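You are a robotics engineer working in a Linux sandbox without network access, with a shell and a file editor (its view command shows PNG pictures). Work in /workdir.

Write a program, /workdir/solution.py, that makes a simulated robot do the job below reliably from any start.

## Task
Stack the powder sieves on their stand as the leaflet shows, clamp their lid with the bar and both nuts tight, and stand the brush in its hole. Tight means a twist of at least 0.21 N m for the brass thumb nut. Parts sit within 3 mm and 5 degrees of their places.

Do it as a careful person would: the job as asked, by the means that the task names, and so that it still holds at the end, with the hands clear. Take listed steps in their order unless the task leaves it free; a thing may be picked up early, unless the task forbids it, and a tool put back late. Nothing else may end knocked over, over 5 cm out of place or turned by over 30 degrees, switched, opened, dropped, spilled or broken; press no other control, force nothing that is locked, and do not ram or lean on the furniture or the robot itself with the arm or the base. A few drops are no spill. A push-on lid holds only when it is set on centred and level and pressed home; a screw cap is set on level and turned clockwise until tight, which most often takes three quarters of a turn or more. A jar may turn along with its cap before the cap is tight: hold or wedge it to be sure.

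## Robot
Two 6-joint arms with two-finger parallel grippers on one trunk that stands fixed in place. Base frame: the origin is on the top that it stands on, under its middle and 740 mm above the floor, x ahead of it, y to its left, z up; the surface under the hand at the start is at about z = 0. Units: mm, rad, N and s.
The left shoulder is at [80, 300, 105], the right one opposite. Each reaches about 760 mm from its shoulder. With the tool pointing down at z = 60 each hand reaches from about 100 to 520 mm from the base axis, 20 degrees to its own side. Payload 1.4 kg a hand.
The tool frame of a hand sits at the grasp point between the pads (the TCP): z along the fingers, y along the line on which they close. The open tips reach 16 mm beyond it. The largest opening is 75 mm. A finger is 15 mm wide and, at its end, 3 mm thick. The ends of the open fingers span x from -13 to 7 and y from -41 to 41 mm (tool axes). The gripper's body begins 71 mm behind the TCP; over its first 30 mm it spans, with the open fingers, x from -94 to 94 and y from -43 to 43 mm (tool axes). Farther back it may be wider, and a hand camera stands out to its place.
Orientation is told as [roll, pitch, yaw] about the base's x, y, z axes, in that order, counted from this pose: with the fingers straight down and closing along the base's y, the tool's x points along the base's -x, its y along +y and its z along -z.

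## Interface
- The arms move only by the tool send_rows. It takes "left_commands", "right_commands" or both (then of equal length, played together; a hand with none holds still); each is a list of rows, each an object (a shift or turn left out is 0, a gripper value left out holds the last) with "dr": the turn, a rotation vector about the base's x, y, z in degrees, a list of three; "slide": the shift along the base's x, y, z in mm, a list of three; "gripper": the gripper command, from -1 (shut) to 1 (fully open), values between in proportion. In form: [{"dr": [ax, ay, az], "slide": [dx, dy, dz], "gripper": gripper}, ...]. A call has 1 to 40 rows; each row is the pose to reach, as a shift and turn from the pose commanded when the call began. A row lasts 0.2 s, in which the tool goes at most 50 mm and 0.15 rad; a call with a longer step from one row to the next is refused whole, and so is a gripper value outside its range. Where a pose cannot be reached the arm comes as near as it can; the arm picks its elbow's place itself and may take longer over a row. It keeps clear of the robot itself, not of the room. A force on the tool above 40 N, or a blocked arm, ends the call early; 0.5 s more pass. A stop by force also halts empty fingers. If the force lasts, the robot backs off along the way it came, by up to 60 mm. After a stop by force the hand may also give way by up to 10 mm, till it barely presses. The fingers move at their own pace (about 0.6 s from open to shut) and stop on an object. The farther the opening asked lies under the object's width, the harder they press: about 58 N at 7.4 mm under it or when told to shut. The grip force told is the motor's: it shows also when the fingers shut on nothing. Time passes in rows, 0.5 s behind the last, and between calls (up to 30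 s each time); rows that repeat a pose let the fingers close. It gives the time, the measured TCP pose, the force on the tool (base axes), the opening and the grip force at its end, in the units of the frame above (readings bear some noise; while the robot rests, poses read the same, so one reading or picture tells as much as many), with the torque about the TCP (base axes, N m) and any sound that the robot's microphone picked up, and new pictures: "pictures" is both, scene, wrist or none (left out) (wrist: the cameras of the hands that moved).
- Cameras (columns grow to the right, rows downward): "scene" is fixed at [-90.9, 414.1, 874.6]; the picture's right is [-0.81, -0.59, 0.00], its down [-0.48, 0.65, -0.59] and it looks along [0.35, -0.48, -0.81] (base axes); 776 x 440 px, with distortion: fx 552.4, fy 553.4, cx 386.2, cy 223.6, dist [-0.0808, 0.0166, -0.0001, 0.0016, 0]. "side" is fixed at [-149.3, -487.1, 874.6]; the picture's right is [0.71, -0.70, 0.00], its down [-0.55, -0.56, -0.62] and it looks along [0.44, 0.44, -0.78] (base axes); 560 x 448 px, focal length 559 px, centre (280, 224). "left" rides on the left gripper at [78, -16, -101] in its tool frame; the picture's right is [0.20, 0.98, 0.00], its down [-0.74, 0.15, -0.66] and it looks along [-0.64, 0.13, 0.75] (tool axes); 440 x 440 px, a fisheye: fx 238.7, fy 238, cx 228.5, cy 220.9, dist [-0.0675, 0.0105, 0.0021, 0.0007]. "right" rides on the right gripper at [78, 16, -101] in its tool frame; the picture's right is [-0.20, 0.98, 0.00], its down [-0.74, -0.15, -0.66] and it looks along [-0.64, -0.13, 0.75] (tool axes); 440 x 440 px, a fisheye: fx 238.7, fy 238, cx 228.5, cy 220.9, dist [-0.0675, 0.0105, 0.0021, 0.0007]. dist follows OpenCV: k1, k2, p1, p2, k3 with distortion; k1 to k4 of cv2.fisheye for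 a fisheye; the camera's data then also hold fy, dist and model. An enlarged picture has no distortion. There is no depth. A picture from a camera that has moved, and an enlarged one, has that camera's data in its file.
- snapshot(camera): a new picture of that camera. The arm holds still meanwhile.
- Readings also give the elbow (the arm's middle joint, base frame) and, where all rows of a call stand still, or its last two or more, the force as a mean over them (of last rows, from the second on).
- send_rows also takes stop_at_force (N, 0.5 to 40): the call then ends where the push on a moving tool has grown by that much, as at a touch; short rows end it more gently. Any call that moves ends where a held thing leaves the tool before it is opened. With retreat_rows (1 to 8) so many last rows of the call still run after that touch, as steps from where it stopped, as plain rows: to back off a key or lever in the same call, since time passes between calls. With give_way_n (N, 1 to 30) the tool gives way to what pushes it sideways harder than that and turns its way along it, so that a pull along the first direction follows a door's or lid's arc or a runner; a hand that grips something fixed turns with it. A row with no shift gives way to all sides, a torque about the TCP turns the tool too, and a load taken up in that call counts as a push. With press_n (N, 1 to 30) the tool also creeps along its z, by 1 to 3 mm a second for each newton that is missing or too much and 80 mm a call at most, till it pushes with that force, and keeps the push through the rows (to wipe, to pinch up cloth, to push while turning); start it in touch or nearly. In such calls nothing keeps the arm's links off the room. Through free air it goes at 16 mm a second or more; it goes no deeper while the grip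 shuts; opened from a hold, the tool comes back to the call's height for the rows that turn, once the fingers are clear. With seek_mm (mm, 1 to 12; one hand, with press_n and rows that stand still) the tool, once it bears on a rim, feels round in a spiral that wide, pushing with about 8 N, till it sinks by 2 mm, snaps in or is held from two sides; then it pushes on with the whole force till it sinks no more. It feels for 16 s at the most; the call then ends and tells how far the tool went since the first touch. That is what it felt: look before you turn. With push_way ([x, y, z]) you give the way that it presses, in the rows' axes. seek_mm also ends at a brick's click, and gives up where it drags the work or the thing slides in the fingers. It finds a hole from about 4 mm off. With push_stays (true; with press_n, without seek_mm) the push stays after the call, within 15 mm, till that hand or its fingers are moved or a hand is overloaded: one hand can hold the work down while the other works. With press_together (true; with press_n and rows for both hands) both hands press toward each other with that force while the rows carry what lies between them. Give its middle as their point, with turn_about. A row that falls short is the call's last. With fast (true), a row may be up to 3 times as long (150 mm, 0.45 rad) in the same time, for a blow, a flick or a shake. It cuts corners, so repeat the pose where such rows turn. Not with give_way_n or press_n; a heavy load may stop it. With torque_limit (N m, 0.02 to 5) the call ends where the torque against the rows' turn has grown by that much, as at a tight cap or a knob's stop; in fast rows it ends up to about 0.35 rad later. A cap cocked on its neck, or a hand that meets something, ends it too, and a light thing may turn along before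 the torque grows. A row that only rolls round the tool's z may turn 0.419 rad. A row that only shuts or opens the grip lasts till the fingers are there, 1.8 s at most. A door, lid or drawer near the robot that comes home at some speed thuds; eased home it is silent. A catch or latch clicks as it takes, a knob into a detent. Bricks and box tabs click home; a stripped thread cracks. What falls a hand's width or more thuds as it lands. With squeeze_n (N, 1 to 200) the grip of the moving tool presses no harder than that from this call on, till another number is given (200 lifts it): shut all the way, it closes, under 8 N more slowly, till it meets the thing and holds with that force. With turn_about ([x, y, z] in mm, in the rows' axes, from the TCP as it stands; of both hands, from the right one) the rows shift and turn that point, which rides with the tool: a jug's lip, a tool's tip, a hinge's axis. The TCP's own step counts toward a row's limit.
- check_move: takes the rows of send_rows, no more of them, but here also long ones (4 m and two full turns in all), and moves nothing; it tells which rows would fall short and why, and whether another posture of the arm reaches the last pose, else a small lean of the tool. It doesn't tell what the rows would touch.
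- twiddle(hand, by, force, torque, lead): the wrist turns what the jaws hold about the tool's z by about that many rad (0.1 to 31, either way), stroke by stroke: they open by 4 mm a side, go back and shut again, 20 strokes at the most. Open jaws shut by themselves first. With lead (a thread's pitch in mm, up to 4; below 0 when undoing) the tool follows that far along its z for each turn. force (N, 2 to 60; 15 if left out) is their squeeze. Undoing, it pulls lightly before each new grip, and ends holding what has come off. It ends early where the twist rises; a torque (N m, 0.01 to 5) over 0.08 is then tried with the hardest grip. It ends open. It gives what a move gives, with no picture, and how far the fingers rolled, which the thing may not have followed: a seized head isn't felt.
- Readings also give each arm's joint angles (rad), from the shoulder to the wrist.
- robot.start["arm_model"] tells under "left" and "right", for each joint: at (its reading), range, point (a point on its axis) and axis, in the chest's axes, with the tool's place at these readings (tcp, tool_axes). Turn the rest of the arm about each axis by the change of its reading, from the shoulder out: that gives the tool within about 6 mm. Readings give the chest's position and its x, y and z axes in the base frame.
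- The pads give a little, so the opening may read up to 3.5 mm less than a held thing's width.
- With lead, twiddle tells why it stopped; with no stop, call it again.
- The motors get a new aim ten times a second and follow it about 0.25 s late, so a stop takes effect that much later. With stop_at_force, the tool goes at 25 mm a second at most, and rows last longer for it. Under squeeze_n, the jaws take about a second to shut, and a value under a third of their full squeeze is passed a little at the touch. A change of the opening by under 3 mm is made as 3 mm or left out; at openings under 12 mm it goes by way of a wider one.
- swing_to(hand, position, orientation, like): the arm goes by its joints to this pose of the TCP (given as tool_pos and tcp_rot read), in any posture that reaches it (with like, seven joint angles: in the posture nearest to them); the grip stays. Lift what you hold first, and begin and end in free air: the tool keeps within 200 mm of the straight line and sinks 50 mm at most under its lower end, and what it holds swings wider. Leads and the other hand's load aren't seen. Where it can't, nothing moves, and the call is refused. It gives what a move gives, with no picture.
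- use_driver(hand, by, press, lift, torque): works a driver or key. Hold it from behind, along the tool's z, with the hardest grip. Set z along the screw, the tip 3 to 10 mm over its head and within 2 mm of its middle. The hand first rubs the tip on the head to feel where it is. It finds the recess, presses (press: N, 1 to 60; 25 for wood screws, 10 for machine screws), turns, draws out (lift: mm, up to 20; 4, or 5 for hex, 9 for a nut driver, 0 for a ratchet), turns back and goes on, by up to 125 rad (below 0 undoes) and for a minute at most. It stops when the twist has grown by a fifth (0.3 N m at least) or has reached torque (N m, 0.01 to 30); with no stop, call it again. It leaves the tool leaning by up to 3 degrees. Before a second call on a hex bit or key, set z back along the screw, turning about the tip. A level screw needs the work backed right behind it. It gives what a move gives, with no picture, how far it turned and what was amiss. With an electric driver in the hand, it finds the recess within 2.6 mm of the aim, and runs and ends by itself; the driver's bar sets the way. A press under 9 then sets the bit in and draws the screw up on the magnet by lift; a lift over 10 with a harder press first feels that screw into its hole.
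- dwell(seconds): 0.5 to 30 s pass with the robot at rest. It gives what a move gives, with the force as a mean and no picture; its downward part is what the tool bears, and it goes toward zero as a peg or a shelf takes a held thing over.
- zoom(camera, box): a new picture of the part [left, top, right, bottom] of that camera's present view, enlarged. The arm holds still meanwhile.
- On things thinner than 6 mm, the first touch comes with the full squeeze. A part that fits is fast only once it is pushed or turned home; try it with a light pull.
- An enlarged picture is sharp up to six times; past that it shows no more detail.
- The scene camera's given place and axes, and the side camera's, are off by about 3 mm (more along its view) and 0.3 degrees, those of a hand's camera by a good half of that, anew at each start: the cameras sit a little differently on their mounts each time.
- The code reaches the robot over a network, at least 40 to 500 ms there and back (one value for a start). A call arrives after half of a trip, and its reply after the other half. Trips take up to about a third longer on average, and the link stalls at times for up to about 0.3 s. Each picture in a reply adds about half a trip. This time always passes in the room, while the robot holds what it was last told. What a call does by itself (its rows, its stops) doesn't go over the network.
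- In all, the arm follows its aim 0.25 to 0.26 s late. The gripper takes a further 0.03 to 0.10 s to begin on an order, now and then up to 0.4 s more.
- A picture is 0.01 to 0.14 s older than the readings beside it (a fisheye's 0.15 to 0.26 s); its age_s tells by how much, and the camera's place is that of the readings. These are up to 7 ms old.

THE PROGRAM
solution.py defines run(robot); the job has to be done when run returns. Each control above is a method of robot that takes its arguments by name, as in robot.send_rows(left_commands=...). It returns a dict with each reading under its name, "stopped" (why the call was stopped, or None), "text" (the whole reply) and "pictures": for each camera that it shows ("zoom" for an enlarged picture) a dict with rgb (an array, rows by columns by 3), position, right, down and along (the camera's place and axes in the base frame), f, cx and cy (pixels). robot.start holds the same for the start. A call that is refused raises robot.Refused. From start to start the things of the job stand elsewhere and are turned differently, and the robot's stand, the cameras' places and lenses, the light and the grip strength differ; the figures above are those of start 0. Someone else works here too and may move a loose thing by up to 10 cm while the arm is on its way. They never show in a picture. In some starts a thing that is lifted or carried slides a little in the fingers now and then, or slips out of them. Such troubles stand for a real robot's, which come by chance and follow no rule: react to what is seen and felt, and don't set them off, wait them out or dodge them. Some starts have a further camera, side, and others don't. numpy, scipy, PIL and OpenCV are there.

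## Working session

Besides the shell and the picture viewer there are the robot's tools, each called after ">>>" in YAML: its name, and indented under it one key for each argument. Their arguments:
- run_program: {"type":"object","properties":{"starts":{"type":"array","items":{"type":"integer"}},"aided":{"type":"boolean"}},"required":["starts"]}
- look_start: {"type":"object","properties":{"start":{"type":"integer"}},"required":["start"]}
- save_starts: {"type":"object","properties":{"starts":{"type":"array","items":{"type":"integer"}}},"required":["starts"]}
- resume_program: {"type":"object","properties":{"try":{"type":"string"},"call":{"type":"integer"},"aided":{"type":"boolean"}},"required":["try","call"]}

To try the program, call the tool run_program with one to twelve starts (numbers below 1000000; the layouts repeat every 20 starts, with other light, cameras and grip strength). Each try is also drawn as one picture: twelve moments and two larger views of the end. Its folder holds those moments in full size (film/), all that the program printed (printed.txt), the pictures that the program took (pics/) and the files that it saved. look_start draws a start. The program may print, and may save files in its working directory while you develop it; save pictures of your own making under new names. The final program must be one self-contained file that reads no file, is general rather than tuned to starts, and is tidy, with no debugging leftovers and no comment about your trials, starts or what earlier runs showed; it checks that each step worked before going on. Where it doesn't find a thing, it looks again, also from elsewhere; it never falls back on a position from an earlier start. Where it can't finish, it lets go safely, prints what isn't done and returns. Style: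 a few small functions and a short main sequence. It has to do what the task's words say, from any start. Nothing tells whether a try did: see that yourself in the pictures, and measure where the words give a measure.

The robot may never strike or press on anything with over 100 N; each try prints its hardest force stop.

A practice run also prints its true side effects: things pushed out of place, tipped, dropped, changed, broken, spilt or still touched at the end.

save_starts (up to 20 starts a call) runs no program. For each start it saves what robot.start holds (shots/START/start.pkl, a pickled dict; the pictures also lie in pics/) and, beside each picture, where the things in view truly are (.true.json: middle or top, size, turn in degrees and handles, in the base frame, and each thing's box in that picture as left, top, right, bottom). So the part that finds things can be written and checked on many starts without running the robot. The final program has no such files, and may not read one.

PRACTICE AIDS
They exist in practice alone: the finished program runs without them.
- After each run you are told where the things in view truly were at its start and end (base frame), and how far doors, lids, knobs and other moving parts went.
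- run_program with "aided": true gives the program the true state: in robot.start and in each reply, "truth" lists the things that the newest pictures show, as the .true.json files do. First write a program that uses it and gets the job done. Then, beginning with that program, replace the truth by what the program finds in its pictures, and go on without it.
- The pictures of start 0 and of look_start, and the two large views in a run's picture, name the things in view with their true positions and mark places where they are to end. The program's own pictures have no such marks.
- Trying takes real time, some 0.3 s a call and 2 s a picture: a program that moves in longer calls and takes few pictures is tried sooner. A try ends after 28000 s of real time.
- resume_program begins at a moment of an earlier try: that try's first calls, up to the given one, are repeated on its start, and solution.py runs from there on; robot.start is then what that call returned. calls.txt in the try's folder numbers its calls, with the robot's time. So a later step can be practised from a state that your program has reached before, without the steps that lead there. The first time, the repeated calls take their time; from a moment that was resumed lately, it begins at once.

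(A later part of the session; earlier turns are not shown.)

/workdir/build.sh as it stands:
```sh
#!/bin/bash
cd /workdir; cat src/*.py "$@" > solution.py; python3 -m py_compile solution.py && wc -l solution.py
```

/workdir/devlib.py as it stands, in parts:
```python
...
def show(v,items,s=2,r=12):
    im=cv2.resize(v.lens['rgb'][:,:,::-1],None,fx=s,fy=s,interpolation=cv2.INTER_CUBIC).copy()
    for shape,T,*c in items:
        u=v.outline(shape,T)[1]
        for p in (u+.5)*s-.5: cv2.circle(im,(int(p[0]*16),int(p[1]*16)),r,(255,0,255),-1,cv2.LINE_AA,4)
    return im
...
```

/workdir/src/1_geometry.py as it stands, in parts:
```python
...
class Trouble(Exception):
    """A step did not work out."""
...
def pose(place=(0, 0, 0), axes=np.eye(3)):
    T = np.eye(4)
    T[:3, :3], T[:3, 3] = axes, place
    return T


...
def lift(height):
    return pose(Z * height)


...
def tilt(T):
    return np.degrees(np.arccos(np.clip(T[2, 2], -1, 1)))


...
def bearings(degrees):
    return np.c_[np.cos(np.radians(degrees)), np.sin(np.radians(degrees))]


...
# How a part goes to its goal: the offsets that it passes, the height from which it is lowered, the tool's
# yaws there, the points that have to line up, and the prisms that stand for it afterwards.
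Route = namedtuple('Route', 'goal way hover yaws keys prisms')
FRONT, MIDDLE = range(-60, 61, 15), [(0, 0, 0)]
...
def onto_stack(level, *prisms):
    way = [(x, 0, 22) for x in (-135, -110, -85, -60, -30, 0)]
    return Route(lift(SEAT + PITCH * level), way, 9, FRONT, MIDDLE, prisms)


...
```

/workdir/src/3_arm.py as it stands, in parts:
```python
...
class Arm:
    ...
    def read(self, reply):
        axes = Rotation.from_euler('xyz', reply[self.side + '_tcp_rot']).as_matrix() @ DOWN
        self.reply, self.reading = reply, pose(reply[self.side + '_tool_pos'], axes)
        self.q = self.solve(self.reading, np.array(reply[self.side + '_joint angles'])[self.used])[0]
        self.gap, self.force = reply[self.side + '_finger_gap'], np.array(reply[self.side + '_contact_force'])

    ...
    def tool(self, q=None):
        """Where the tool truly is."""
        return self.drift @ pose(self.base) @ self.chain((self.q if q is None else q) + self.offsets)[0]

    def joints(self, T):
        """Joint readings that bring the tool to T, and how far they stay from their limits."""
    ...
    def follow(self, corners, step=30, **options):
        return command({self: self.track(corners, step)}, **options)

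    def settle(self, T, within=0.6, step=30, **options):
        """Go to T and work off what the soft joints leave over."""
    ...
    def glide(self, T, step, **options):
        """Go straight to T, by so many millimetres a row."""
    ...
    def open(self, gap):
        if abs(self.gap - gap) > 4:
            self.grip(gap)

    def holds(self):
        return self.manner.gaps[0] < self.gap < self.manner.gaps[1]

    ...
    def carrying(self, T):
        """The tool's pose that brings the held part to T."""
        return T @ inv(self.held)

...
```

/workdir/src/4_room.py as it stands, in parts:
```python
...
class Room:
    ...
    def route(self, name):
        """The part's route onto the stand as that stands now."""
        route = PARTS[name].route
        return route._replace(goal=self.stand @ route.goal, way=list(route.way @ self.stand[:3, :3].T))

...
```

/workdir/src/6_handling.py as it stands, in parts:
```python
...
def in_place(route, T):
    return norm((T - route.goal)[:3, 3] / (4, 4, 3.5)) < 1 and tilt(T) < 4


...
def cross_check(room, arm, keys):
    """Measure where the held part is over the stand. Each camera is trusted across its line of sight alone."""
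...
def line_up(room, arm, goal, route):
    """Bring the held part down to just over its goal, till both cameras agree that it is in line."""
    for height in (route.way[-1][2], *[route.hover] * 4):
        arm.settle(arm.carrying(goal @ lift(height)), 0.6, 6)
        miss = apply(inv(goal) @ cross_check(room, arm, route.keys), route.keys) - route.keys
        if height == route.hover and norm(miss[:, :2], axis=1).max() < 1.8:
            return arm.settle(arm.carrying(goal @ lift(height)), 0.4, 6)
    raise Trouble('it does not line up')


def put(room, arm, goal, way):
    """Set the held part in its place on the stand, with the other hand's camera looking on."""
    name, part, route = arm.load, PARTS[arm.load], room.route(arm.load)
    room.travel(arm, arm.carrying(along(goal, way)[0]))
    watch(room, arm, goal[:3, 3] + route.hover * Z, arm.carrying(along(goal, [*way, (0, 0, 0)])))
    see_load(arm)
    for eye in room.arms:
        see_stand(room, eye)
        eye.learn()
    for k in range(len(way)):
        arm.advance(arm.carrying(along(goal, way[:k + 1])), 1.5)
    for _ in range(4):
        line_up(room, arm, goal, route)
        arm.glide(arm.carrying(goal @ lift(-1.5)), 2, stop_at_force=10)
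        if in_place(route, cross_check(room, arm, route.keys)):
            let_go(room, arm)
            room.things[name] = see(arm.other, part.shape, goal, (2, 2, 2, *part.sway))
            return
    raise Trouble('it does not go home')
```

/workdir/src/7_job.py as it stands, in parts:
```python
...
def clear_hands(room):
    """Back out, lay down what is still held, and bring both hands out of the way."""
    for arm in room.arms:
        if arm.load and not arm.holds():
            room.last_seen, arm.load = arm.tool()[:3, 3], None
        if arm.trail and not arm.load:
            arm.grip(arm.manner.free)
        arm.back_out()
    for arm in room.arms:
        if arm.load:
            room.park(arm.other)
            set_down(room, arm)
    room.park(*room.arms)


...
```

```bash
cd /workdir; for s in 4 7 1 13; do echo == $s; grep -E ">>|SEEK|Error|Trouble|END" runs/032_start$s/log.txt | sed -e 's/TRUE//g' -e 's/ y-\?[0-9]* / /g' -e 's/ c[0-9]* cpu.*//' | cut -c1-330; done
```

```text
== 4
   >> plain [0. 0.] z 221.7  nut [ -2.  57. 223.] t1  stand [ 0.   0.  11.5] t0 F [-2.   2.9 -2.6] [t200
   >> spiral0 z 218.5  nut [  0.  54. 219.] t0  stand [ 0.   0.  11.5] t0 F [-3.   1.6 -4.2] [t207
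   >>   then z 214.2  nut [  0.  55. 215.] t0  stand [ 0.   0.  11.5] t0 F [ 2.3 -1.2  6.3] [t208
   >> plain [-0.  0.] z 213.9  nut [  0.  55. 215.] t0  stand [ 0.   0.  11.5] t0 F [ 2.3 -1.6  4.8] [t236
   >> plain [ 0.1 -1.5] z 214.0  nut [  0.  55. 215.] t0  stand [ 0.   0.  11.5] t0 F [ 1.1 -0.9  7.3] [t260
   >> plain [0.9 1.2] z 221.5  nut [ -1.  59. 223.] t1  stand [ 0.   0.  11.5] t0 F [-2.2  2.7 -2. ] [t282
   >> spiral1 z 220.6  nut [  0.  58. 223.] t1  stand [ 0.   0.  11.5] t0 F [-4.7  4.5  9.4] [t289
   >>   then z 220.4  nut [  0.  58. 223.] t2  stand [ 0.   0.  11.5] t0 F [-3.   2.5 15. ] [t291
   >> plain [-1.5 -0.2] z 221.9  nut [ -4.  57. 223.] t1  stand [ 0.   0.  11.5] t0 F [-2.7  3.  -3.5] [t317
   SEEK ['the left tool went since the first touch: [3.7, -1.6, -7.5]', 'stopped in row 3 (left hand): it sank and bears again, or is held from two sides; the commanded pose is now the measured one'] stopped in row 3 (left hand): it sank and bears again, or is held from two sides; the commanded pose is now the measured one
   >> seek z 214.4  nut [  0.  55. 215.] t0  stand [ 0.   0.  11.5] t0 F [ 2.3 -1.4  5.3] [t330
   >> plain [ 1.2 -0.9] z 214.5  nut [  0.  55. 215.] t0  stand [ 0.   0.  11.5] t0 F [ 0.9 -0.4  7.3] [t359
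   >> plain [-0.3  1.5] z 221.1  nut [ -2.  57. 223.] t1  stand [ 0.   0.  11.5] t0 F [-3.   3.1 -3.1] [t386
   >> spiral0 z 219.0  nut [ -1.  55. 221.] t1  stand [ 0.   0.  11.5] t0 F [-1.9  2.1 -3. ] [t393
   >>   then z 214.1  nut [  0.  55. 215.] t0  stand [ 0.   0.  11.5] t0 F [ 3.  -2.5  3.9] [t395
   >> plain [-0.8 -1.3] z 214.2  nut [ -1.  55. 215.] t0  stand [ 0.   0.  11.5] t0 F [ 2.1 -1.   5.7] [t419
   >> plain [1.4 0.4] z 221.7  nut [  1.  57. 223.] t1  stand [ 0.   0.  11.5] t0 F [-2.2  3.2 -3.2] [t448
   >> spiral1 z 220.7  nut [  1.  57. 223.] t1  stand [ 0.   0.  11.5] t0 F [-5.   3.8  6.7] [t454
   >>   then z 220.6  nut [  1.  57. 223.] t2  stand [ 0.   0.  11.5] t0 F [-1.2  1.6 12.3] [t457
   >> plain [-1.3  0.7] z 221.4  nut [ -4.  57. 223.] t1  stand [ 0.   0.  11.5] t0 F [-3.6  3.  -0.9] [t487
   SEEK ['the left tool went since the first touch: [0.3, -0.2, -0.2]'] None
   >> seek z 220.6  nut [ -3.  57. 223.] t3  stand [ 0.   0.  11.5] t0 F [-1.   1.6 10.1] [t505
   >> plain [ 0.5 -1.4] z 213.2  nut [ -1.  55. 215.] t0  stand [ 0.   0.  11.5] t0 F [ 3.  -1.9  6. ] [t545
   >> plain [0.6 1.4] z 221.5  nut [ -1.  58. 223.] t1  stand [ 0.   0.  11.5] t0 F [-2.   2.5 -1.8] [t570
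   >> spiral0 z 224.3  nut [  2.  54. 225.] t1  stand [ 0.   0.  11.5] t0 F [-0.4 -0.8  0.5] [t577
   >>   then z 221.4  nut [  2.  55. 223.] t2  stand [ 0.   0.  11.5] t0 F [ 0.6  0.1 10.1] [t579
END [t581
== 7
   >> plain [0. 0.] z 214.6  nut [  0.  55. 215.] t0  stand [ 0.   0.  11.5] t0 F [2.7 3.7 4.5] [t171
   >> plain [-0.  0.] z 214.7  nut [  0.  55. 215.] t0  stand [ 0.   0.  11.5] t0 F [0.8 3.5 6. ] [t198
   >> plain [ 0.1 -1.5] z 221.9  nut [  0.  53. 223.] t1  stand [ 0.   0.  11.5] t0 F [-2.5 -3.3 -4.3] [t228
   >> spiral0 z 220.0  nut [  1.  55. 220.] t0  stand [ 0.   0.  11.5] t0 F [-2.3 -3.6 -4.8] [t234
   >>   then z 214.6  nut [  0.  55. 215.] t0  stand [ 0.   0.  11.5] t0 F [2.9 3.8 5.4] [t236
   >> plain [0.9 1.2] z 220.3  nut [-23.  33. 237.] t9  stand [-13.   -5.   24.5] t8 F [ 1.5  4.1 -6.3] [t290
   >> spiral1 z 218.1  nut [-20.  38. 234.] t7  stand [-12.   -3.   22.5] t7 F [ -4.8  -4.9 -22.9] [t298
   >>   then z 216.0  nut [-21.  39. 232.] t7  stand [-12.   -2.   21.5] t7 F [ 0.9  2.7 -8.7] [t300
    raise Trouble('out of reach')
<run_path>.Trouble: out of reach
END [t300
== 1
   >> plain [0. 0.] z 214.0  nut [  0.  55. 215.] t0  stand [ 0.   0.  11.5] t0 F [3.7 2.5 5.3] [t206
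   >> plain [-0.  0.] z 221.2  nut [ -1.  56. 222.] t1  stand [ 0.   0.  11.5] t0 F [-2.4 -2.7 -3. ] [t234
   >> spiral0 z 220.4  nut [  1.  55. 221.] t0  stand [ 0.   0.  11.5] t0 F [-1.1 -3.1 -3.5] [t240
   >>   then z 214.4  nut [  0.  55. 215.] t0  stand [ 0.   0.  11.5] t0 F [3.6 3.  2.9] [t242
   >> plain [ 0.1 -1.5] z 221.4  nut [ -1.  54. 222.] t1  stand [ 0.   0.  11.5] t0 F [-2.5 -2.3 -3.6] [t277
   >> spiral1 z 215.2  nut [  0.  55. 216.] t1  stand [ 0.   0.  11.5] t0 F [-3.6 -4.1 -4.4] [t283
   >>   then z 214.3  nut [ -1.  55. 215.] t0  stand [ 0.   0.  11.5] t0 F [2.1 2.7 4.3] [t285
   >> plain [0.9 1.2] z 214.0  nut [ -1.  55. 215.] t0  stand [ 0.   0.  11.5] t0 F [3.9 2.5 4.6] [t319
   >> plain [-1.5 -0.2] z 221.4  nut [ -3.  55. 223.] t1  stand [ 0.   0.  11.5] t0 F [-3.5 -2.9 -3.9] [t342
   SEEK ['the right tool went since the first touch: [2.0, -0.1, -7.8]', 'stopped in row 3 (right hand): it sank and bears again, or is held from two sides; the commanded pose is now the measured one'] stopped in row 3 (right hand): it sank and bears again, or is held from two sides; the commanded pose is now the measured one
   >> seek z 213.7  nut [ -1.  55. 215.] t0  stand [ 0.   0.  11.5] t0 F [2.9 1.5 6.7] [t352
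   >> plain [ 1.2 -0.9] z 221.4  nut [  0.  54. 223.] t1  stand [ 0.   0.  11.5] t0 F [-3.6 -3.6 -3.5] [t382
   >> spiral0 z 221.8  nut [  4.  57. 223.] t0  stand [ 0.   0.  11.5] t0 F [ 1.3 -1.4  3.9] [t389
   >>   then z 221.3  nut [  5.  58. 223.] t2  stand [ 0.   0.  11.5] t0 F [-2.2 -3.1  3.5] [t391
   >> plain [-0.3  1.5] z 213.9  nut [ -1.  55. 215.] t0  stand [ 0.   0.  11.5] t0 F [2.2 1.3 5.9] [t421
   >> plain [-0.8 -1.3] z 221.3  nut [ -3.  53. 223.] t1  stand [ 0.   0.  11.5] t0 F [-3.6 -3.7 -3.3] [t452
   >> spiral1 z 216.0  nut [  0.  55. 217.] t1  stand [ 0.   0.  11.5] t0 F [-1.3 -1.8 -2.4] [t459
   >>   then z 213.9  nut [ -1.  55. 215.] t0  stand [ 0.   0.  11.5] t0 F [ 0.7  1.6 -1.9] [t460
   >> plain [1.4 0.4] z 214.2  nut [ -1.  55. 215.] t0  stand [-1.   0.  11.5] t0 F [1.1 2.  7. ] [t498
   >> plain [-1.3  0.7] z 214.6  nut [ -1.  55. 215.] t0  stand [-1.   0.  11.5] t0 F [3.5 2.  5.2] [t524
   >> plain [ 0.5 -1.4] z 214.2  nut [ -1.  55. 215.] t0  stand [-1.   0.  11.5] t0 F [3.5 2.3 6.1] [t562
   >> plain [0.6 1.4] z 214.1  nut [ -1.  55. 215.] t0  stand [-1.   0.  11.5] t0 F [2.8 2.2 6.4] [t603
END [t606
== 13
   >> plain [0. 0.] z 220.3  nut [ -1.  55. 222.] t0  stand [ 0.   0.  11.5] t0 F [-2.5  1.1 -3.1] [t250
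   >> spiral0 z 217.8  nut [  0.  54. 219.] t1  stand [ 0.   0.  11.5] t0 F [-1.6  0.1 -0.9] [t256
   >>   then z 213.9  nut [  0.  55. 215.] t0  stand [ 0.   0.  11.5] t0 F [ 3.8 -0.7  1.7] [t258
   >> plain [-0.  0.] z 220.6  nut [ -1.  55. 222.] t1  stand [ 0.   0.  11.5] t0 F [-2.   1.5 -4.8] [t288
   >> spiral1 z 213.6  nut [  0.  55. 215.] t0  stand [ 0.   0.  11.5] t0 F [-5.2  1.7 -0.5] [t295
   >>   then z 213.6  nut [  0.  55. 215.] t0  stand [ 0.   0.  11.5] t0 F [ 0.4 -0.6  7.9] [t296
    raise Trouble('a part is not where it was expected')
<run_path>.Trouble: a part is not where it was expected
END [t309
```

```bash
cd /workdir
cat > ed.py <<'EOF'
def edit(p,*pairs):
    s=open(p).read()
    for a,b in pairs:
        assert s.count(a)==1,(p,a,s.count(a)); s=s.replace(a,b)
    open(p,'w').write(s)
EOF
python3 - <<'EOF'
from ed import edit
edit('src/1_geometry.py',
("""# yaws there, the points that have to line up, and the prisms that stand for it afterwards.
Route = namedtuple('Route', 'goal way hover yaws keys prisms')""","""# yaws there, the points that have to line up, the prisms that stand for it afterwards, and the tilt that it may show.
Route = namedtuple('Route', 'goal way hover yaws keys prisms askew', defaults=[8])"""),
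("way, 9, FRONT, MIDDLE, prisms)","way, 9, FRONT, MIDDLE, prisms, askew=4)"))
edit('src/6_handling.py',
("""    return norm((T - route.goal)[:3, 3] / (4, 4, 3.5)) < 1 and tilt(T) < 4""",
"""    x, y, z = (T - route.goal)[:3, 3]
    return np.hypot(x, y) < 4.5 and -8 < z < 3 and tilt(T) < route.askew"""),
("""            return arm.settle(arm.carrying(goal @ lift(height)), 0.4, 6)
    raise Trouble('it does not line up')
""","""            return
    raise Trouble('it does not line up')


def lower(arm, goal, hover):
    \"\"\"Lower the held part to its goal, and rub it round where it meets an edge; tells whether it went down.

    It is aimed a little ahead, since a touch pushes the leaning hand back.
    \"\"\"
    goal = goal @ pose(0.7 * X)
    arm.settle(arm.carrying(goal @ lift(hover)), 0.4, 6)
    for spiral in (np.linspace(0, 1, 24), ()):
        arm.glide(arm.carrying(goal @ lift(-1.5)), 2, stop_at_force=10)
        height = (arm.tool() @ arm.held - goal)[2, 3]
        if height < 3 or not len(spiral):
            return height < 3
        round_about = np.c_[2 * spiral[:, None] * bearings(1080 * spiral), height - 1.5 - 1.5 * spiral]
        arm.follow(arm.joints([arm.carrying(goal @ pose(place)) for place in round_about])[0])
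"""),
("""        arm.glide(arm.carrying(goal @ lift(-1.5)), 2, stop_at_force=10)
        if in_place(route, cross_check(room, arm, route.keys)):
""","""        if lower(arm, goal, route.hover) and in_place(route, cross_check(room, arm, route.keys)):
"""))
edit('src/7_job.py',
("""        if arm.load and not arm.holds():""","""        if arm.load and (not arm.holds() or in_place(room.route(arm.load), arm.tool() @ arm.held)):"""))
EOF
./build.sh dev_common.py
```

```text
1378 solution.py
```

>>> run_program:
  starts: [6,12,19,1,5,11,14,17]
  aided: true

```text
start 6: the program ran to its end; ended at 2273 s after 1521 calls; force stops 0; side effects: none; picture: runs/033_start6/film.png
truly, at the start (base frame, mm): steel sieve pan middle [120.0, -136.0, 19.0], turned 88.0 degrees; white powder sieve middle [121.0, 108.0, 19.0], turned -101.0 degrees; blue powder sieve middle [377.0, -216.0, 21.0], turned -9.0 degrees; yellow powder sieve middle [299.0, 422.0, 25.0], turned -135.0 degrees; green powder sieve middle [412.0, 126.0, 25.0], turned 125.0 degrees; red powder sieve middle [160.0, 383.0, 25.0], turned 47.0 degrees; black powder sieve middle [284.0, 259.0, 25.0], turned -69.0 degrees; sieve lid middle [151.0, -33.0, 25.0], turned -20.0 degrees; clamp bar middle [370.0, 320.0, 28.0], turned -90.0 degrees; sieve brush middle [370.0, -158.0, 61.0], turned -90.0 degrees; brass thumb nut middle [342.0, 80.0, 20.0], turned 92.0 degrees; brass thumb nut middle [382.0, 13.0, 20.0], turned -172.0 degrees; cream work board middle [300.0, 110.0, 17.0], turned -90.0 degrees; leaflet middle [572.0, 110.0, 133.0], turned -90.0 degrees; divider middle [265.0, -500.0, 34.0], turned 0.0 degrees; sieve stand middle [230.0, 110.0, 117.0], turned -90.0 degrees
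truly, at the end (base frame, mm): steel sieve pan middle [214.0, 132.0, 47.0], turned -95.0 degrees; white powder sieve middle [214.0, 131.0, 67.0], turned -116.0 degrees; blue powder sieve middle [215.0, 132.0, 87.0], turned -72.0 degrees; yellow powder sieve middle [215.0, 132.0, 107.0], turned -62.0 degrees; green powder sieve middle [215.0, 132.0, 127.0], turned 38.0 degrees; red powder sieve middle [214.0, 132.0, 147.0], turned 31.0 degrees; black powder sieve middle [214.0, 131.0, 167.0], turned 125.0 degrees; sieve lid middle [214.0, 131.0, 187.0], turned -107.0 degrees; clamp bar middle [214.0, 132.0, 204.0], turned 75.0 degrees; sieve brush middle [170.0, 54.0, 67.0], turned -134.0 degrees; brass thumb nut middle [229.0, 186.0, 216.0], turned 2.0 degrees; brass thumb nut middle [200.0, 79.0, 216.0], turned 87.0 degrees; divider middle [265.0, -500.0, 34.0], turned 0.0 degrees; slotted block middle [265.0, -500.0, 10.0], turned 0.0 degrees; sieve stand middle [210.0, 118.0, 117.0], turned -105.0 degrees; cream work board middle [300.0, 110.0, 17.0], turned -90.0 degrees
lid: stopped in row 7 (left hand): the held thing left the tool; the commanded pose is now the measured one
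tightening the nuts: stopped in row 19 (right hand): the held thing left the tool; the commanded pose is now the measured one
tightening the nuts: stopped in row 14 (left hand): the held thing left the tool; the commanded pose is now the measured one
tightening the nuts: a part is not where it was expected

start 12: the program ran to its end; ended at 1833 s after 1323 calls; force stops 0; side effects: none; picture: runs/033_start12/film.png
truly, at the start (base frame, mm): steel sieve pan middle [159.0, -170.0, 13.0], turned 7.0 degrees; white powder sieve middle [280.0, 324.0, 25.0], turned 44.0 degrees; blue powder sieve middle [474.0, -122.0, 25.0], turned -180.0 degrees; yellow powder sieve middle [356.0, 432.0, 23.0], turned 18.0 degrees; green powder sieve middle [359.0, -63.0, 25.0], turned -90.0 degrees; red powder sieve middle [161.0, 304.0, 13.0], turned -173.0 degrees; black powder sieve middle [379.0, 81.0, 25.0], turned -40.0 degrees; sieve lid middle [301.0, -150.0, 25.0], turned 130.0 degrees; clamp bar middle [420.0, 320.0, 28.0], turned -90.0 degrees; sieve brush middle [420.0, -158.0, 61.0], turned -90.0 degrees; brass thumb nut middle [458.0, 19.0, 20.0], turned 127.0 degrees; brass thumb nut middle [437.0, -55.0, 20.0], turned 172.0 degrees; cream work board middle [350.0, 110.0, 17.0], turned -90.0 degrees; sieve stand middle [280.0, 110.0, 117.0], turned -90.0 degrees; divider middle [315.0, -500.0, 34.0], turned 0.0 degrees; slotted block middle [315.0, -500.0, 10.0], turned 0.0 degrees
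truly, at the end (base frame, mm): steel sieve pan middle [278.0, 128.0, 47.0], turned -12.0 degrees; white powder sieve middle [278.0, 127.0, 67.0], turned 148.0 degrees; blue powder sieve middle [278.0, 128.0, 87.0], turned -138.0 degrees; yellow powder sieve middle [279.0, 128.0, 107.0], turned -30.0 degrees; green powder sieve middle [278.0, 127.0, 127.0], turned -47.0 degrees; red powder sieve middle [278.0, 127.0, 147.0], turned 173.0 degrees; black powder sieve middle [278.0, 127.0, 167.0], turned -132.0 degrees; sieve lid middle [279.0, 128.0, 187.0], turned -128.0 degrees; clamp bar middle [278.0, 127.0, 204.0], turned 87.0 degrees; sieve brush middle [251.0, 41.0, 67.0], turned -92.0 degrees; brass thumb nut middle [280.0, 182.0, 216.0], turned 61.0 degrees; brass thumb nut middle [275.0, 73.0, 216.0], turned 58.0 degrees; divider middle [315.0, -500.0, 34.0], turned 0.0 degrees; slotted block middle [315.0, -500.0, 10.0], turned 0.0 degrees; sieve stand middle [277.0, 112.0, 117.0], turned -93.0 degrees; cream work board middle [350.0, 110.0, 17.0], turned -90.0 degrees

start 19: the program ran to its end; ended at 2047 s after 1344 calls; force stops 0; side effects: none; picture: runs/033_start19/film.png
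truly, at the start (base frame, mm): steel sieve pan middle [161.0, -111.0, 13.0], turned -71.0 degrees; white powder sieve middle [209.0, 161.0, 25.0], turned -47.0 degrees; blue powder sieve middle [352.0, -265.0, 25.0], turned 88.0 degrees; yellow powder sieve middle [504.0, 270.0, 25.0], turned 162.0 degrees; green powder sieve middle [384.0, 18.0, 25.0], turned -32.0 degrees; red powder sieve middle [181.0, 272.0, 22.0], turned -162.0 degrees; black powder sieve middle [347.0, 234.0, 25.0], turned -10.0 degrees; sieve lid middle [239.0, -280.0, 25.0], turned 28.0 degrees; clamp bar middle [420.0, 220.0, 28.0], turned -90.0 degrees; sieve brush middle [420.0, -258.0, 61.0], turned -90.0 degrees; brass thumb nut middle [473.0, 139.0, 20.0], turned -89.0 degrees; brass thumb nut middle [416.0, -62.0, 20.0], turned -85.0 degrees; cream work board middle [350.0, 10.0, 17.0], turned -90.0 degrees; sieve stand middle [280.0, 10.0, 117.0], turned -90.0 degrees; divider middle [315.0, -600.0, 34.0], turned 0.0 degrees; slotted block middle [315.0, -600.0, 10.0], turned 0.0 degrees
truly, at the end (base frame, mm): steel sieve pan middle [270.0, 23.0, 47.0], turned -81.0 degrees; white powder sieve middle [270.0, 23.0, 67.0], turned -100.0 degrees; blue powder sieve middle [270.0, 23.0, 87.0], turned -11.0 degrees; yellow powder sieve middle [270.0, 23.0, 107.0], turned -133.0 degrees; green powder sieve middle [269.0, 23.0, 127.0], turned 32.0 degrees; red powder sieve middle [270.0, 23.0, 147.0], turned -67.0 degrees; black powder sieve middle [270.0, 23.0, 167.0], turned -37.0 degrees; sieve lid middle [270.0, 24.0, 187.0], turned 33.0 degrees; clamp bar middle [270.0, 23.0, 204.0], turned -100.0 degrees; sieve brush middle [231.0, -60.0, 67.0], turned -85.0 degrees; brass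 thumb nut middle [279.0, 77.0, 216.0], turned 110.0 degrees; brass thumb nut middle [259.0, -31.0, 216.0], turned 176.0 degrees; divider middle [315.0, -600.0, 34.0], turned 0.0 degrees; slotted block middle [315.0, -600.0, 10.0], turned 0.0 degrees
tightening the nuts: a part is not where it was expected

start 1: the program ran to its end; ended at 2081 s after 1375 calls; force stops 0; side effects: none; picture: runs/033_start1/film.png
truly, at the start (base frame, mm): steel sieve pan middle [164.0, -121.0, 16.0], turned -26.0 degrees; white powder sieve middle [243.0, 194.0, 25.0], turned -38.0 degrees; blue powder sieve middle [340.0, -350.0, 25.0], turned -90.0 degrees; yellow powder sieve middle [325.0, 144.0, 25.0], turned -177.0 degrees; green powder sieve middle [355.0, -247.0, 25.0], turned 95.0 degrees; red powder sieve middle [151.0, 83.0, 13.0], turned 30.0 degrees; black powder sieve middle [388.0, -40.0, 25.0], turned 0.0 degrees; sieve lid middle [155.0, -215.0, 13.0], turned -130.0 degrees; clamp bar middle [420.0, 120.0, 28.0], turned -90.0 degrees; sieve brush middle [420.0, -358.0, 61.0], turned -90.0 degrees; brass thumb nut middle [412.0, -140.0, 20.0], turned -149.0 degrees; brass thumb nut middle [420.0, -295.0, 20.0], turned -90.0 degrees; cream work board middle [350.0, -90.0, 17.0], turned -90.0 degrees; sieve stand middle [280.0, -90.0, 117.0], turned -90.0 degrees; leaflet middle [622.0, -90.0, 133.0], turned -90.0 degrees; folded grey t-shirt middle [397.0, 683.0, 31.0], turned 1.0 degrees
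truly, at the end (base frame, mm): steel sieve pan middle [263.0, -75.0, 47.0], turned -43.0 degrees; white powder sieve middle [263.0, -75.0, 67.0], turned 20.0 degrees; blue powder sieve middle [263.0, -76.0, 87.0], turned 179.0 degrees; yellow powder sieve middle [263.0, -76.0, 107.0], turned -164.0 degrees; green powder sieve middle [263.0, -76.0, 127.0], turned 47.0 degrees; red powder sieve middle [262.0, -76.0, 147.0], turned 101.0 degrees; black powder sieve middle [262.0, -76.0, 167.0], turned -79.0 degrees; sieve lid middle [262.0, -76.0, 187.0], turned -176.0 degrees; clamp bar middle [263.0, -75.0, 204.0], turned -106.0 degrees; sieve brush middle [217.0, -154.0, 67.0], turned -136.0 degrees; brass thumb nut middle [278.0, -23.0, 216.0], turned 150.0 degrees; brass thumb nut middle [247.0, -128.0, 216.0], turned -112.0 degrees; sieve stand middle [258.0, -90.0, 117.0], turned -107.0 degrees; divider middle [315.0, -700.0, 34.0], turned 0.0 degrees; cream work board middle [350.0, -90.0, 17.0], turned -90.0 degrees; folded grey t-shirt middle [397.0, 683.0, 31.0], turned 1.0 degrees
tightening the nuts: stopped in row 18 (left hand): the held thing left the tool; the commanded pose is now the measured one
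tightening the nuts: a part is not where it was expected

start 5: the program ran to its end; ended at 2423 s after 1862 calls; force stops 1, the hardest at 40 N; side effects: none; picture: runs/033_start5/film.png
truly, at the start (base frame, mm): steel sieve pan middle [157.0, -216.0, 13.0], turned 166.0 degrees; white powder sieve middle [284.0, 269.0, 25.0], turned -169.0 degrees; blue powder sieve middle [362.0, -215.0, 25.0], turned 106.0 degrees; yellow powder sieve middle [328.0, 354.0, 25.0], turned -25.0 degrees; green powder sieve middle [340.0, -110.0, 25.0], turned -90.0 degrees; red powder sieve middle [162.0, 304.0, 13.0], turned -97.0 degrees; black powder sieve middle [449.0, 74.0, 25.0], turned -158.0 degrees; sieve lid middle [230.0, -111.0, 25.0], turned -29.0 degrees; clamp bar middle [420.0, 270.0, 28.0], turned -90.0 degrees; sieve brush middle [420.0, -208.0, 61.0], turned -90.0 degrees; brass thumb nut middle [392.0, -36.0, 20.0], turned 117.0 degrees; brass thumb nut middle [470.0, -60.0, 20.0], turned 153.0 degrees; cream work board middle [350.0, 60.0, 17.0], turned -90.0 degrees; sieve stand middle [280.0, 60.0, 117.0], turned -90.0 degrees; divider middle [315.0, -550.0, 34.0], turned 0.0 degrees; slotted block middle [315.0, -550.0, 10.0], turned 0.0 degrees
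truly, at the end (base frame, mm): steel sieve pan middle [243.0, 84.0, 47.0], turned -106.0 degrees; white powder sieve middle [243.0, 84.0, 67.0], turned 111.0 degrees; blue powder sieve middle [243.0, 84.0, 87.0], turned 71.0 degrees; yellow powder sieve middle [244.0, 84.0, 107.0], turned -135.0 degrees; green powder sieve middle [245.0, 84.0, 127.0], turned -80.0 degrees; red powder sieve middle [245.0, 84.0, 147.0], turned -71.0 degrees; black powder sieve middle [245.0, 84.0, 167.0], turned 76.0 degrees; sieve lid middle [246.0, 84.0, 187.0], turned -35.0 degrees; clamp bar middle [243.0, 84.0, 204.0], turned -126.0 degrees; sieve brush middle [174.0, 27.0, 67.0], turned -97.0 degrees; brass thumb nut middle [211.0, 40.0, 216.0], turned 85.0 degrees; brass thumb nut middle [275.0, 129.0, 216.0], turned 96.0 degrees; divider middle [315.0, -550.0, 34.0], turned 0.0 degrees; slotted block middle [315.0, -550.0, 10.0], turned 0.0 degrees; sieve stand middle [234.0, 72.0, 117.0], turned -126.0 degrees; cream work board middle [350.0, 60.0, 17.0], turned -90.0 degrees
tightening the nuts: the grip missed the nut
tightening the nuts: the grip missed the nut
tightening the nuts: the grip missed the nut
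tightening the nuts: stopped in row 17 (right hand): the force on the tool passed its limit at 40 N (the readings are from after the stop); the commanded pose is now the measured one
tightening the nuts: the grip missed the nut
tightening the nuts: a part is not where it was expected
tightening the nuts: a part is not where it was expected

start 11: the program ran to its end; ended at 2801 s after 2046 calls; force stops 0; side effects: none; picture: runs/033_start11/film.png
truly, at the start (base frame, mm): steel sieve pan middle [170.0, -67.0, 19.0], turned 50.0 degrees; white powder sieve middle [165.0, 59.0, 16.0], turned -148.0 degrees; blue powder sieve middle [495.0, -417.0, 21.0], turned 124.0 degrees; yellow powder sieve middle [316.0, 214.0, 25.0], turned 159.0 degrees; green powder sieve middle [375.0, -302.0, 25.0], turned 96.0 degrees; red powder sieve middle [210.0, 191.0, 25.0], turned -18.0 degrees; black powder sieve middle [361.0, 59.0, 25.0], turned -16.0 degrees; sieve lid middle [163.0, -284.0, 16.0], turned 91.0 degrees; clamp bar middle [420.0, 120.0, 28.0], turned -90.0 degrees; sieve brush middle [420.0, -358.0, 61.0], turned -90.0 degrees; brass thumb nut middle [471.0, -12.0, 20.0], turned -26.0 degrees; brass thumb nut middle [423.0, -175.0, 20.0], turned -134.0 degrees; cream work board middle [350.0, -90.0, 17.0], turned -90.0 degrees; sieve stand middle [280.0, -90.0, 117.0], turned -90.0 degrees; leaflet middle [630.0, -78.0, 133.0], turned -90.0 degrees; folded grey t-shirt middle [397.0, 683.0, 31.0], turned 1.0 degrees
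truly, at the end (base frame, mm): steel sieve pan middle [259.0, -69.0, 47.0], turned 166.0 degrees; white powder sieve middle [260.0, -69.0, 67.0], turned -6.0 degrees; blue powder sieve middle [260.0, -69.0, 87.0], turned 131.0 degrees; yellow powder sieve middle [259.0, -70.0, 107.0], turned -115.0 degrees; green powder sieve middle [259.0, -70.0, 127.0], turned -39.0 degrees; red powder sieve middle [259.0, -71.0, 147.0], turned -99.0 degrees; black powder sieve middle [259.0, -71.0, 167.0], turned 21.0 degrees; sieve lid middle [259.0, -71.0, 187.0], turned -140.0 degrees; clamp bar middle [259.0, -69.0, 204.0], turned -126.0 degrees; sieve brush middle [420.0, -358.0, 61.0], turned -90.0 degrees; brass thumb nut middle [291.0, -24.0, 216.0], turned 172.0 degrees; brass thumb nut middle [227.0, -114.0, 216.0], turned 89.0 degrees; sieve stand middle [250.0, -81.0, 117.0], turned -125.0 degrees; cream work board middle [350.0, -90.0, 17.0], turned -90.0 degrees; leaflet middle [630.0, -78.0, 133.0], turned -90.0 degrees
lid: it cannot be taken where it lies
tightening the nuts: a part is not where it was expected
tightening the nuts: stopped in row 18 (left hand): the held thing left the tool; the commanded pose is now the measured one
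tightening the nuts: stopped in row 18 (right hand): the held thing left the tool; the commanded pose is now the measured one
tightening the nuts: stopped in row 17 (left hand): the held thing left the tool; the commanded pose is now the measured one
tightening the nuts: stopped in row 19 (right hand): the held thing left the tool; the commanded pose is now the measured one
tightening the nuts: stopped in row 18 (left hand): the held thing left the tool; the commanded pose is now the measured one
tightening the nuts: a part is not where it was expected
tightening the nuts: stopped in row 17 (left hand): the held thing left the tool; the commanded pose is now the measured one
CRASH le "solution.py", line 1311, in command
    if G['clock']>G.get('limit',2800): raise SystemError('watchdog')
                                       ^^^^^^^^^^^^^^^^^^^^^^^^^^^^^
SystemError: watchdog

start 14: the program ran to its end; ended at 2247 s after 1754 calls; force stops 0; side effects: none; picture: runs/033_start14/film.png
truly, at the start (base frame, mm): steel sieve pan middle [173.0, -408.0, 20.0], turned -166.0 degrees; white powder sieve middle [171.0, -53.0, 19.0], turned 92.0 degrees; blue powder sieve middle [340.0, -350.0, 25.0], turned -90.0 degrees; yellow powder sieve middle [339.0, 232.0, 23.0], turned -180.0 degrees; green powder sieve middle [340.0, -260.0, 25.0], turned -90.0 degrees; red powder sieve middle [223.0, 206.0, 25.0], turned -84.0 degrees; black powder sieve middle [402.0, -88.0, 25.0], turned 151.0 degrees; sieve lid middle [262.0, -423.0, 20.0], turned 165.0 degrees; clamp bar middle [420.0, 120.0, 28.0], turned -90.0 degrees; sieve brush middle [420.0, -358.0, 61.0], turned -90.0 degrees; brass thumb nut middle [471.0, -243.0, 20.0], turned 146.0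 degrees; brass thumb nut middle [362.0, -182.0, 20.0], turned -118.0 degrees; cream work board middle [350.0, -90.0, 17.0], turned -90.0 degrees; sieve stand middle [280.0, -90.0, 117.0], turned -90.0 degrees; leaflet middle [622.0, -90.0, 133.0], turned -90.0 degrees; folded grey t-shirt middle [397.0, 683.0, 31.0], turned 1.0 degrees
truly, at the end (base frame, mm): steel sieve pan middle [260.0, -70.0, 47.0], turned -51.0 degrees; white powder sieve middle [260.0, -71.0, 67.0], turned 57.0 degrees; blue powder sieve middle [260.0, -71.0, 87.0], turned -169.0 degrees; yellow powder sieve middle [261.0, -71.0, 107.0], turned 115.0 degrees; green powder sieve middle [260.0, -71.0, 127.0], turned -34.0 degrees; red powder sieve middle [261.0, -71.0, 147.0], turned -179.0 degrees; black powder sieve middle [262.0, -71.0, 167.0], turned 119.0 degrees; sieve lid middle [262.0, -71.0, 187.0], turned -124.0 degrees; clamp bar middle [260.0, -70.0, 204.0], turned -109.0 degrees; sieve brush middle [210.0, -146.0, 67.0], turned -124.0 degrees; brass thumb nut middle [277.0, -18.0, 216.0], turned 86.0 degrees; brass thumb nut middle [241.0, -122.0, 216.0], turned 161.0 degrees; sieve stand middle [254.0, -85.0, 117.0], turned -109.0 degrees; divider middle [315.0, -700.0, 34.0], turned 0.0 degrees; cream work board middle [350.0, -89.0, 17.0], turned -90.0 degrees; folded grey t-shirt middle [397.0, 683.0, 31.0], turned 1.0 degrees
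black: a part is not where it was expected
tightening the nuts: stopped in row 19 (right hand): the held thing left the tool; the commanded pose is now the measured one
tightening the nuts: stopped in row 18 (right hand): the held thing left the tool; the commanded pose is now the measured one
tightening the nuts: the arm fell short
tightening the nuts: a part is not where it was expected
tightening the nuts: there is no room for the hand

start 17: the program ran to its end; ended at 1775 s after 1299 calls; force stops 0; side effects: none; picture: runs/033_start17/film.png
truly, at the start (base frame, mm): steel sieve pan middle [176.0, 78.0, 21.0], turned -86.0 degrees; white powder sieve middle [155.0, 240.0, 13.0], turned -144.0 degrees; blue powder sieve middle [340.0, -250.0, 25.0], turned -90.0 degrees; yellow powder sieve middle [345.0, 295.0, 25.0], turned 30.0 degrees; green powder sieve middle [437.0, -82.0, 25.0], turned -53.0 degrees; red powder sieve middle [248.0, 242.0, 25.0], turned -111.0 degrees; black powder sieve middle [358.0, 198.0, 25.0], turned -179.0 degrees; sieve lid middle [155.0, -124.0, 13.0], turned -131.0 degrees; clamp bar middle [420.0, 220.0, 28.0], turned -90.0 degrees; sieve brush middle [420.0, -258.0, 61.0], turned -90.0 degrees; brass thumb nut middle [490.0, 179.0, 20.0], turned -172.0 degrees; brass thumb nut middle [391.0, 21.0, 20.0], turned -67.0 degrees; cream work board middle [350.0, 10.0, 17.0], turned -90.0 degrees; sieve stand middle [280.0, 10.0, 117.0], turned -90.0 degrees; divider middle [315.0, -600.0, 34.0], turned 0.0 degrees; slotted block middle [315.0, -600.0, 10.0], turned 0.0 degrees
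truly, at the end (base frame, mm): steel sieve pan middle [271.0, 24.0, 47.0], turned 100.0 degrees; white powder sieve middle [271.0, 24.0, 67.0], turned 133.0 degrees; blue powder sieve middle [271.0, 24.0, 87.0], turned 159.0 degrees; yellow powder sieve middle [271.0, 24.0, 107.0], turned 52.0 degrees; green powder sieve middle [272.0, 25.0, 127.0], turned -105.0 degrees; red powder sieve middle [272.0, 25.0, 147.0], turned -135.0 degrees; black powder sieve middle [272.0, 25.0, 167.0], turned 98.0 degrees; sieve lid middle [272.0, 26.0, 187.0], turned -110.0 degrees; clamp bar middle [271.0, 25.0, 204.0], turned -98.0 degrees; sieve brush middle [236.0, -60.0, 67.0], turned -83.0 degrees; brass thumb nut middle [278.0, 79.0, 216.0], turned 9.0 degrees; brass thumb nut middle [263.0, -30.0, 216.0], turned -150.0 degrees; divider middle [315.0, -600.0, 34.0], turned 0.0 degrees; slotted block middle [315.0, -600.0, 10.0], turned 0.0 degrees; sieve stand middle [268.0, 10.0, 117.0], turned -98.0 degrees
tightening the nuts: a part is not where it was expected
tightening the nuts: stopped in row 17 (right hand): the held thing left the tool; the commanded pose is now the measured one
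```

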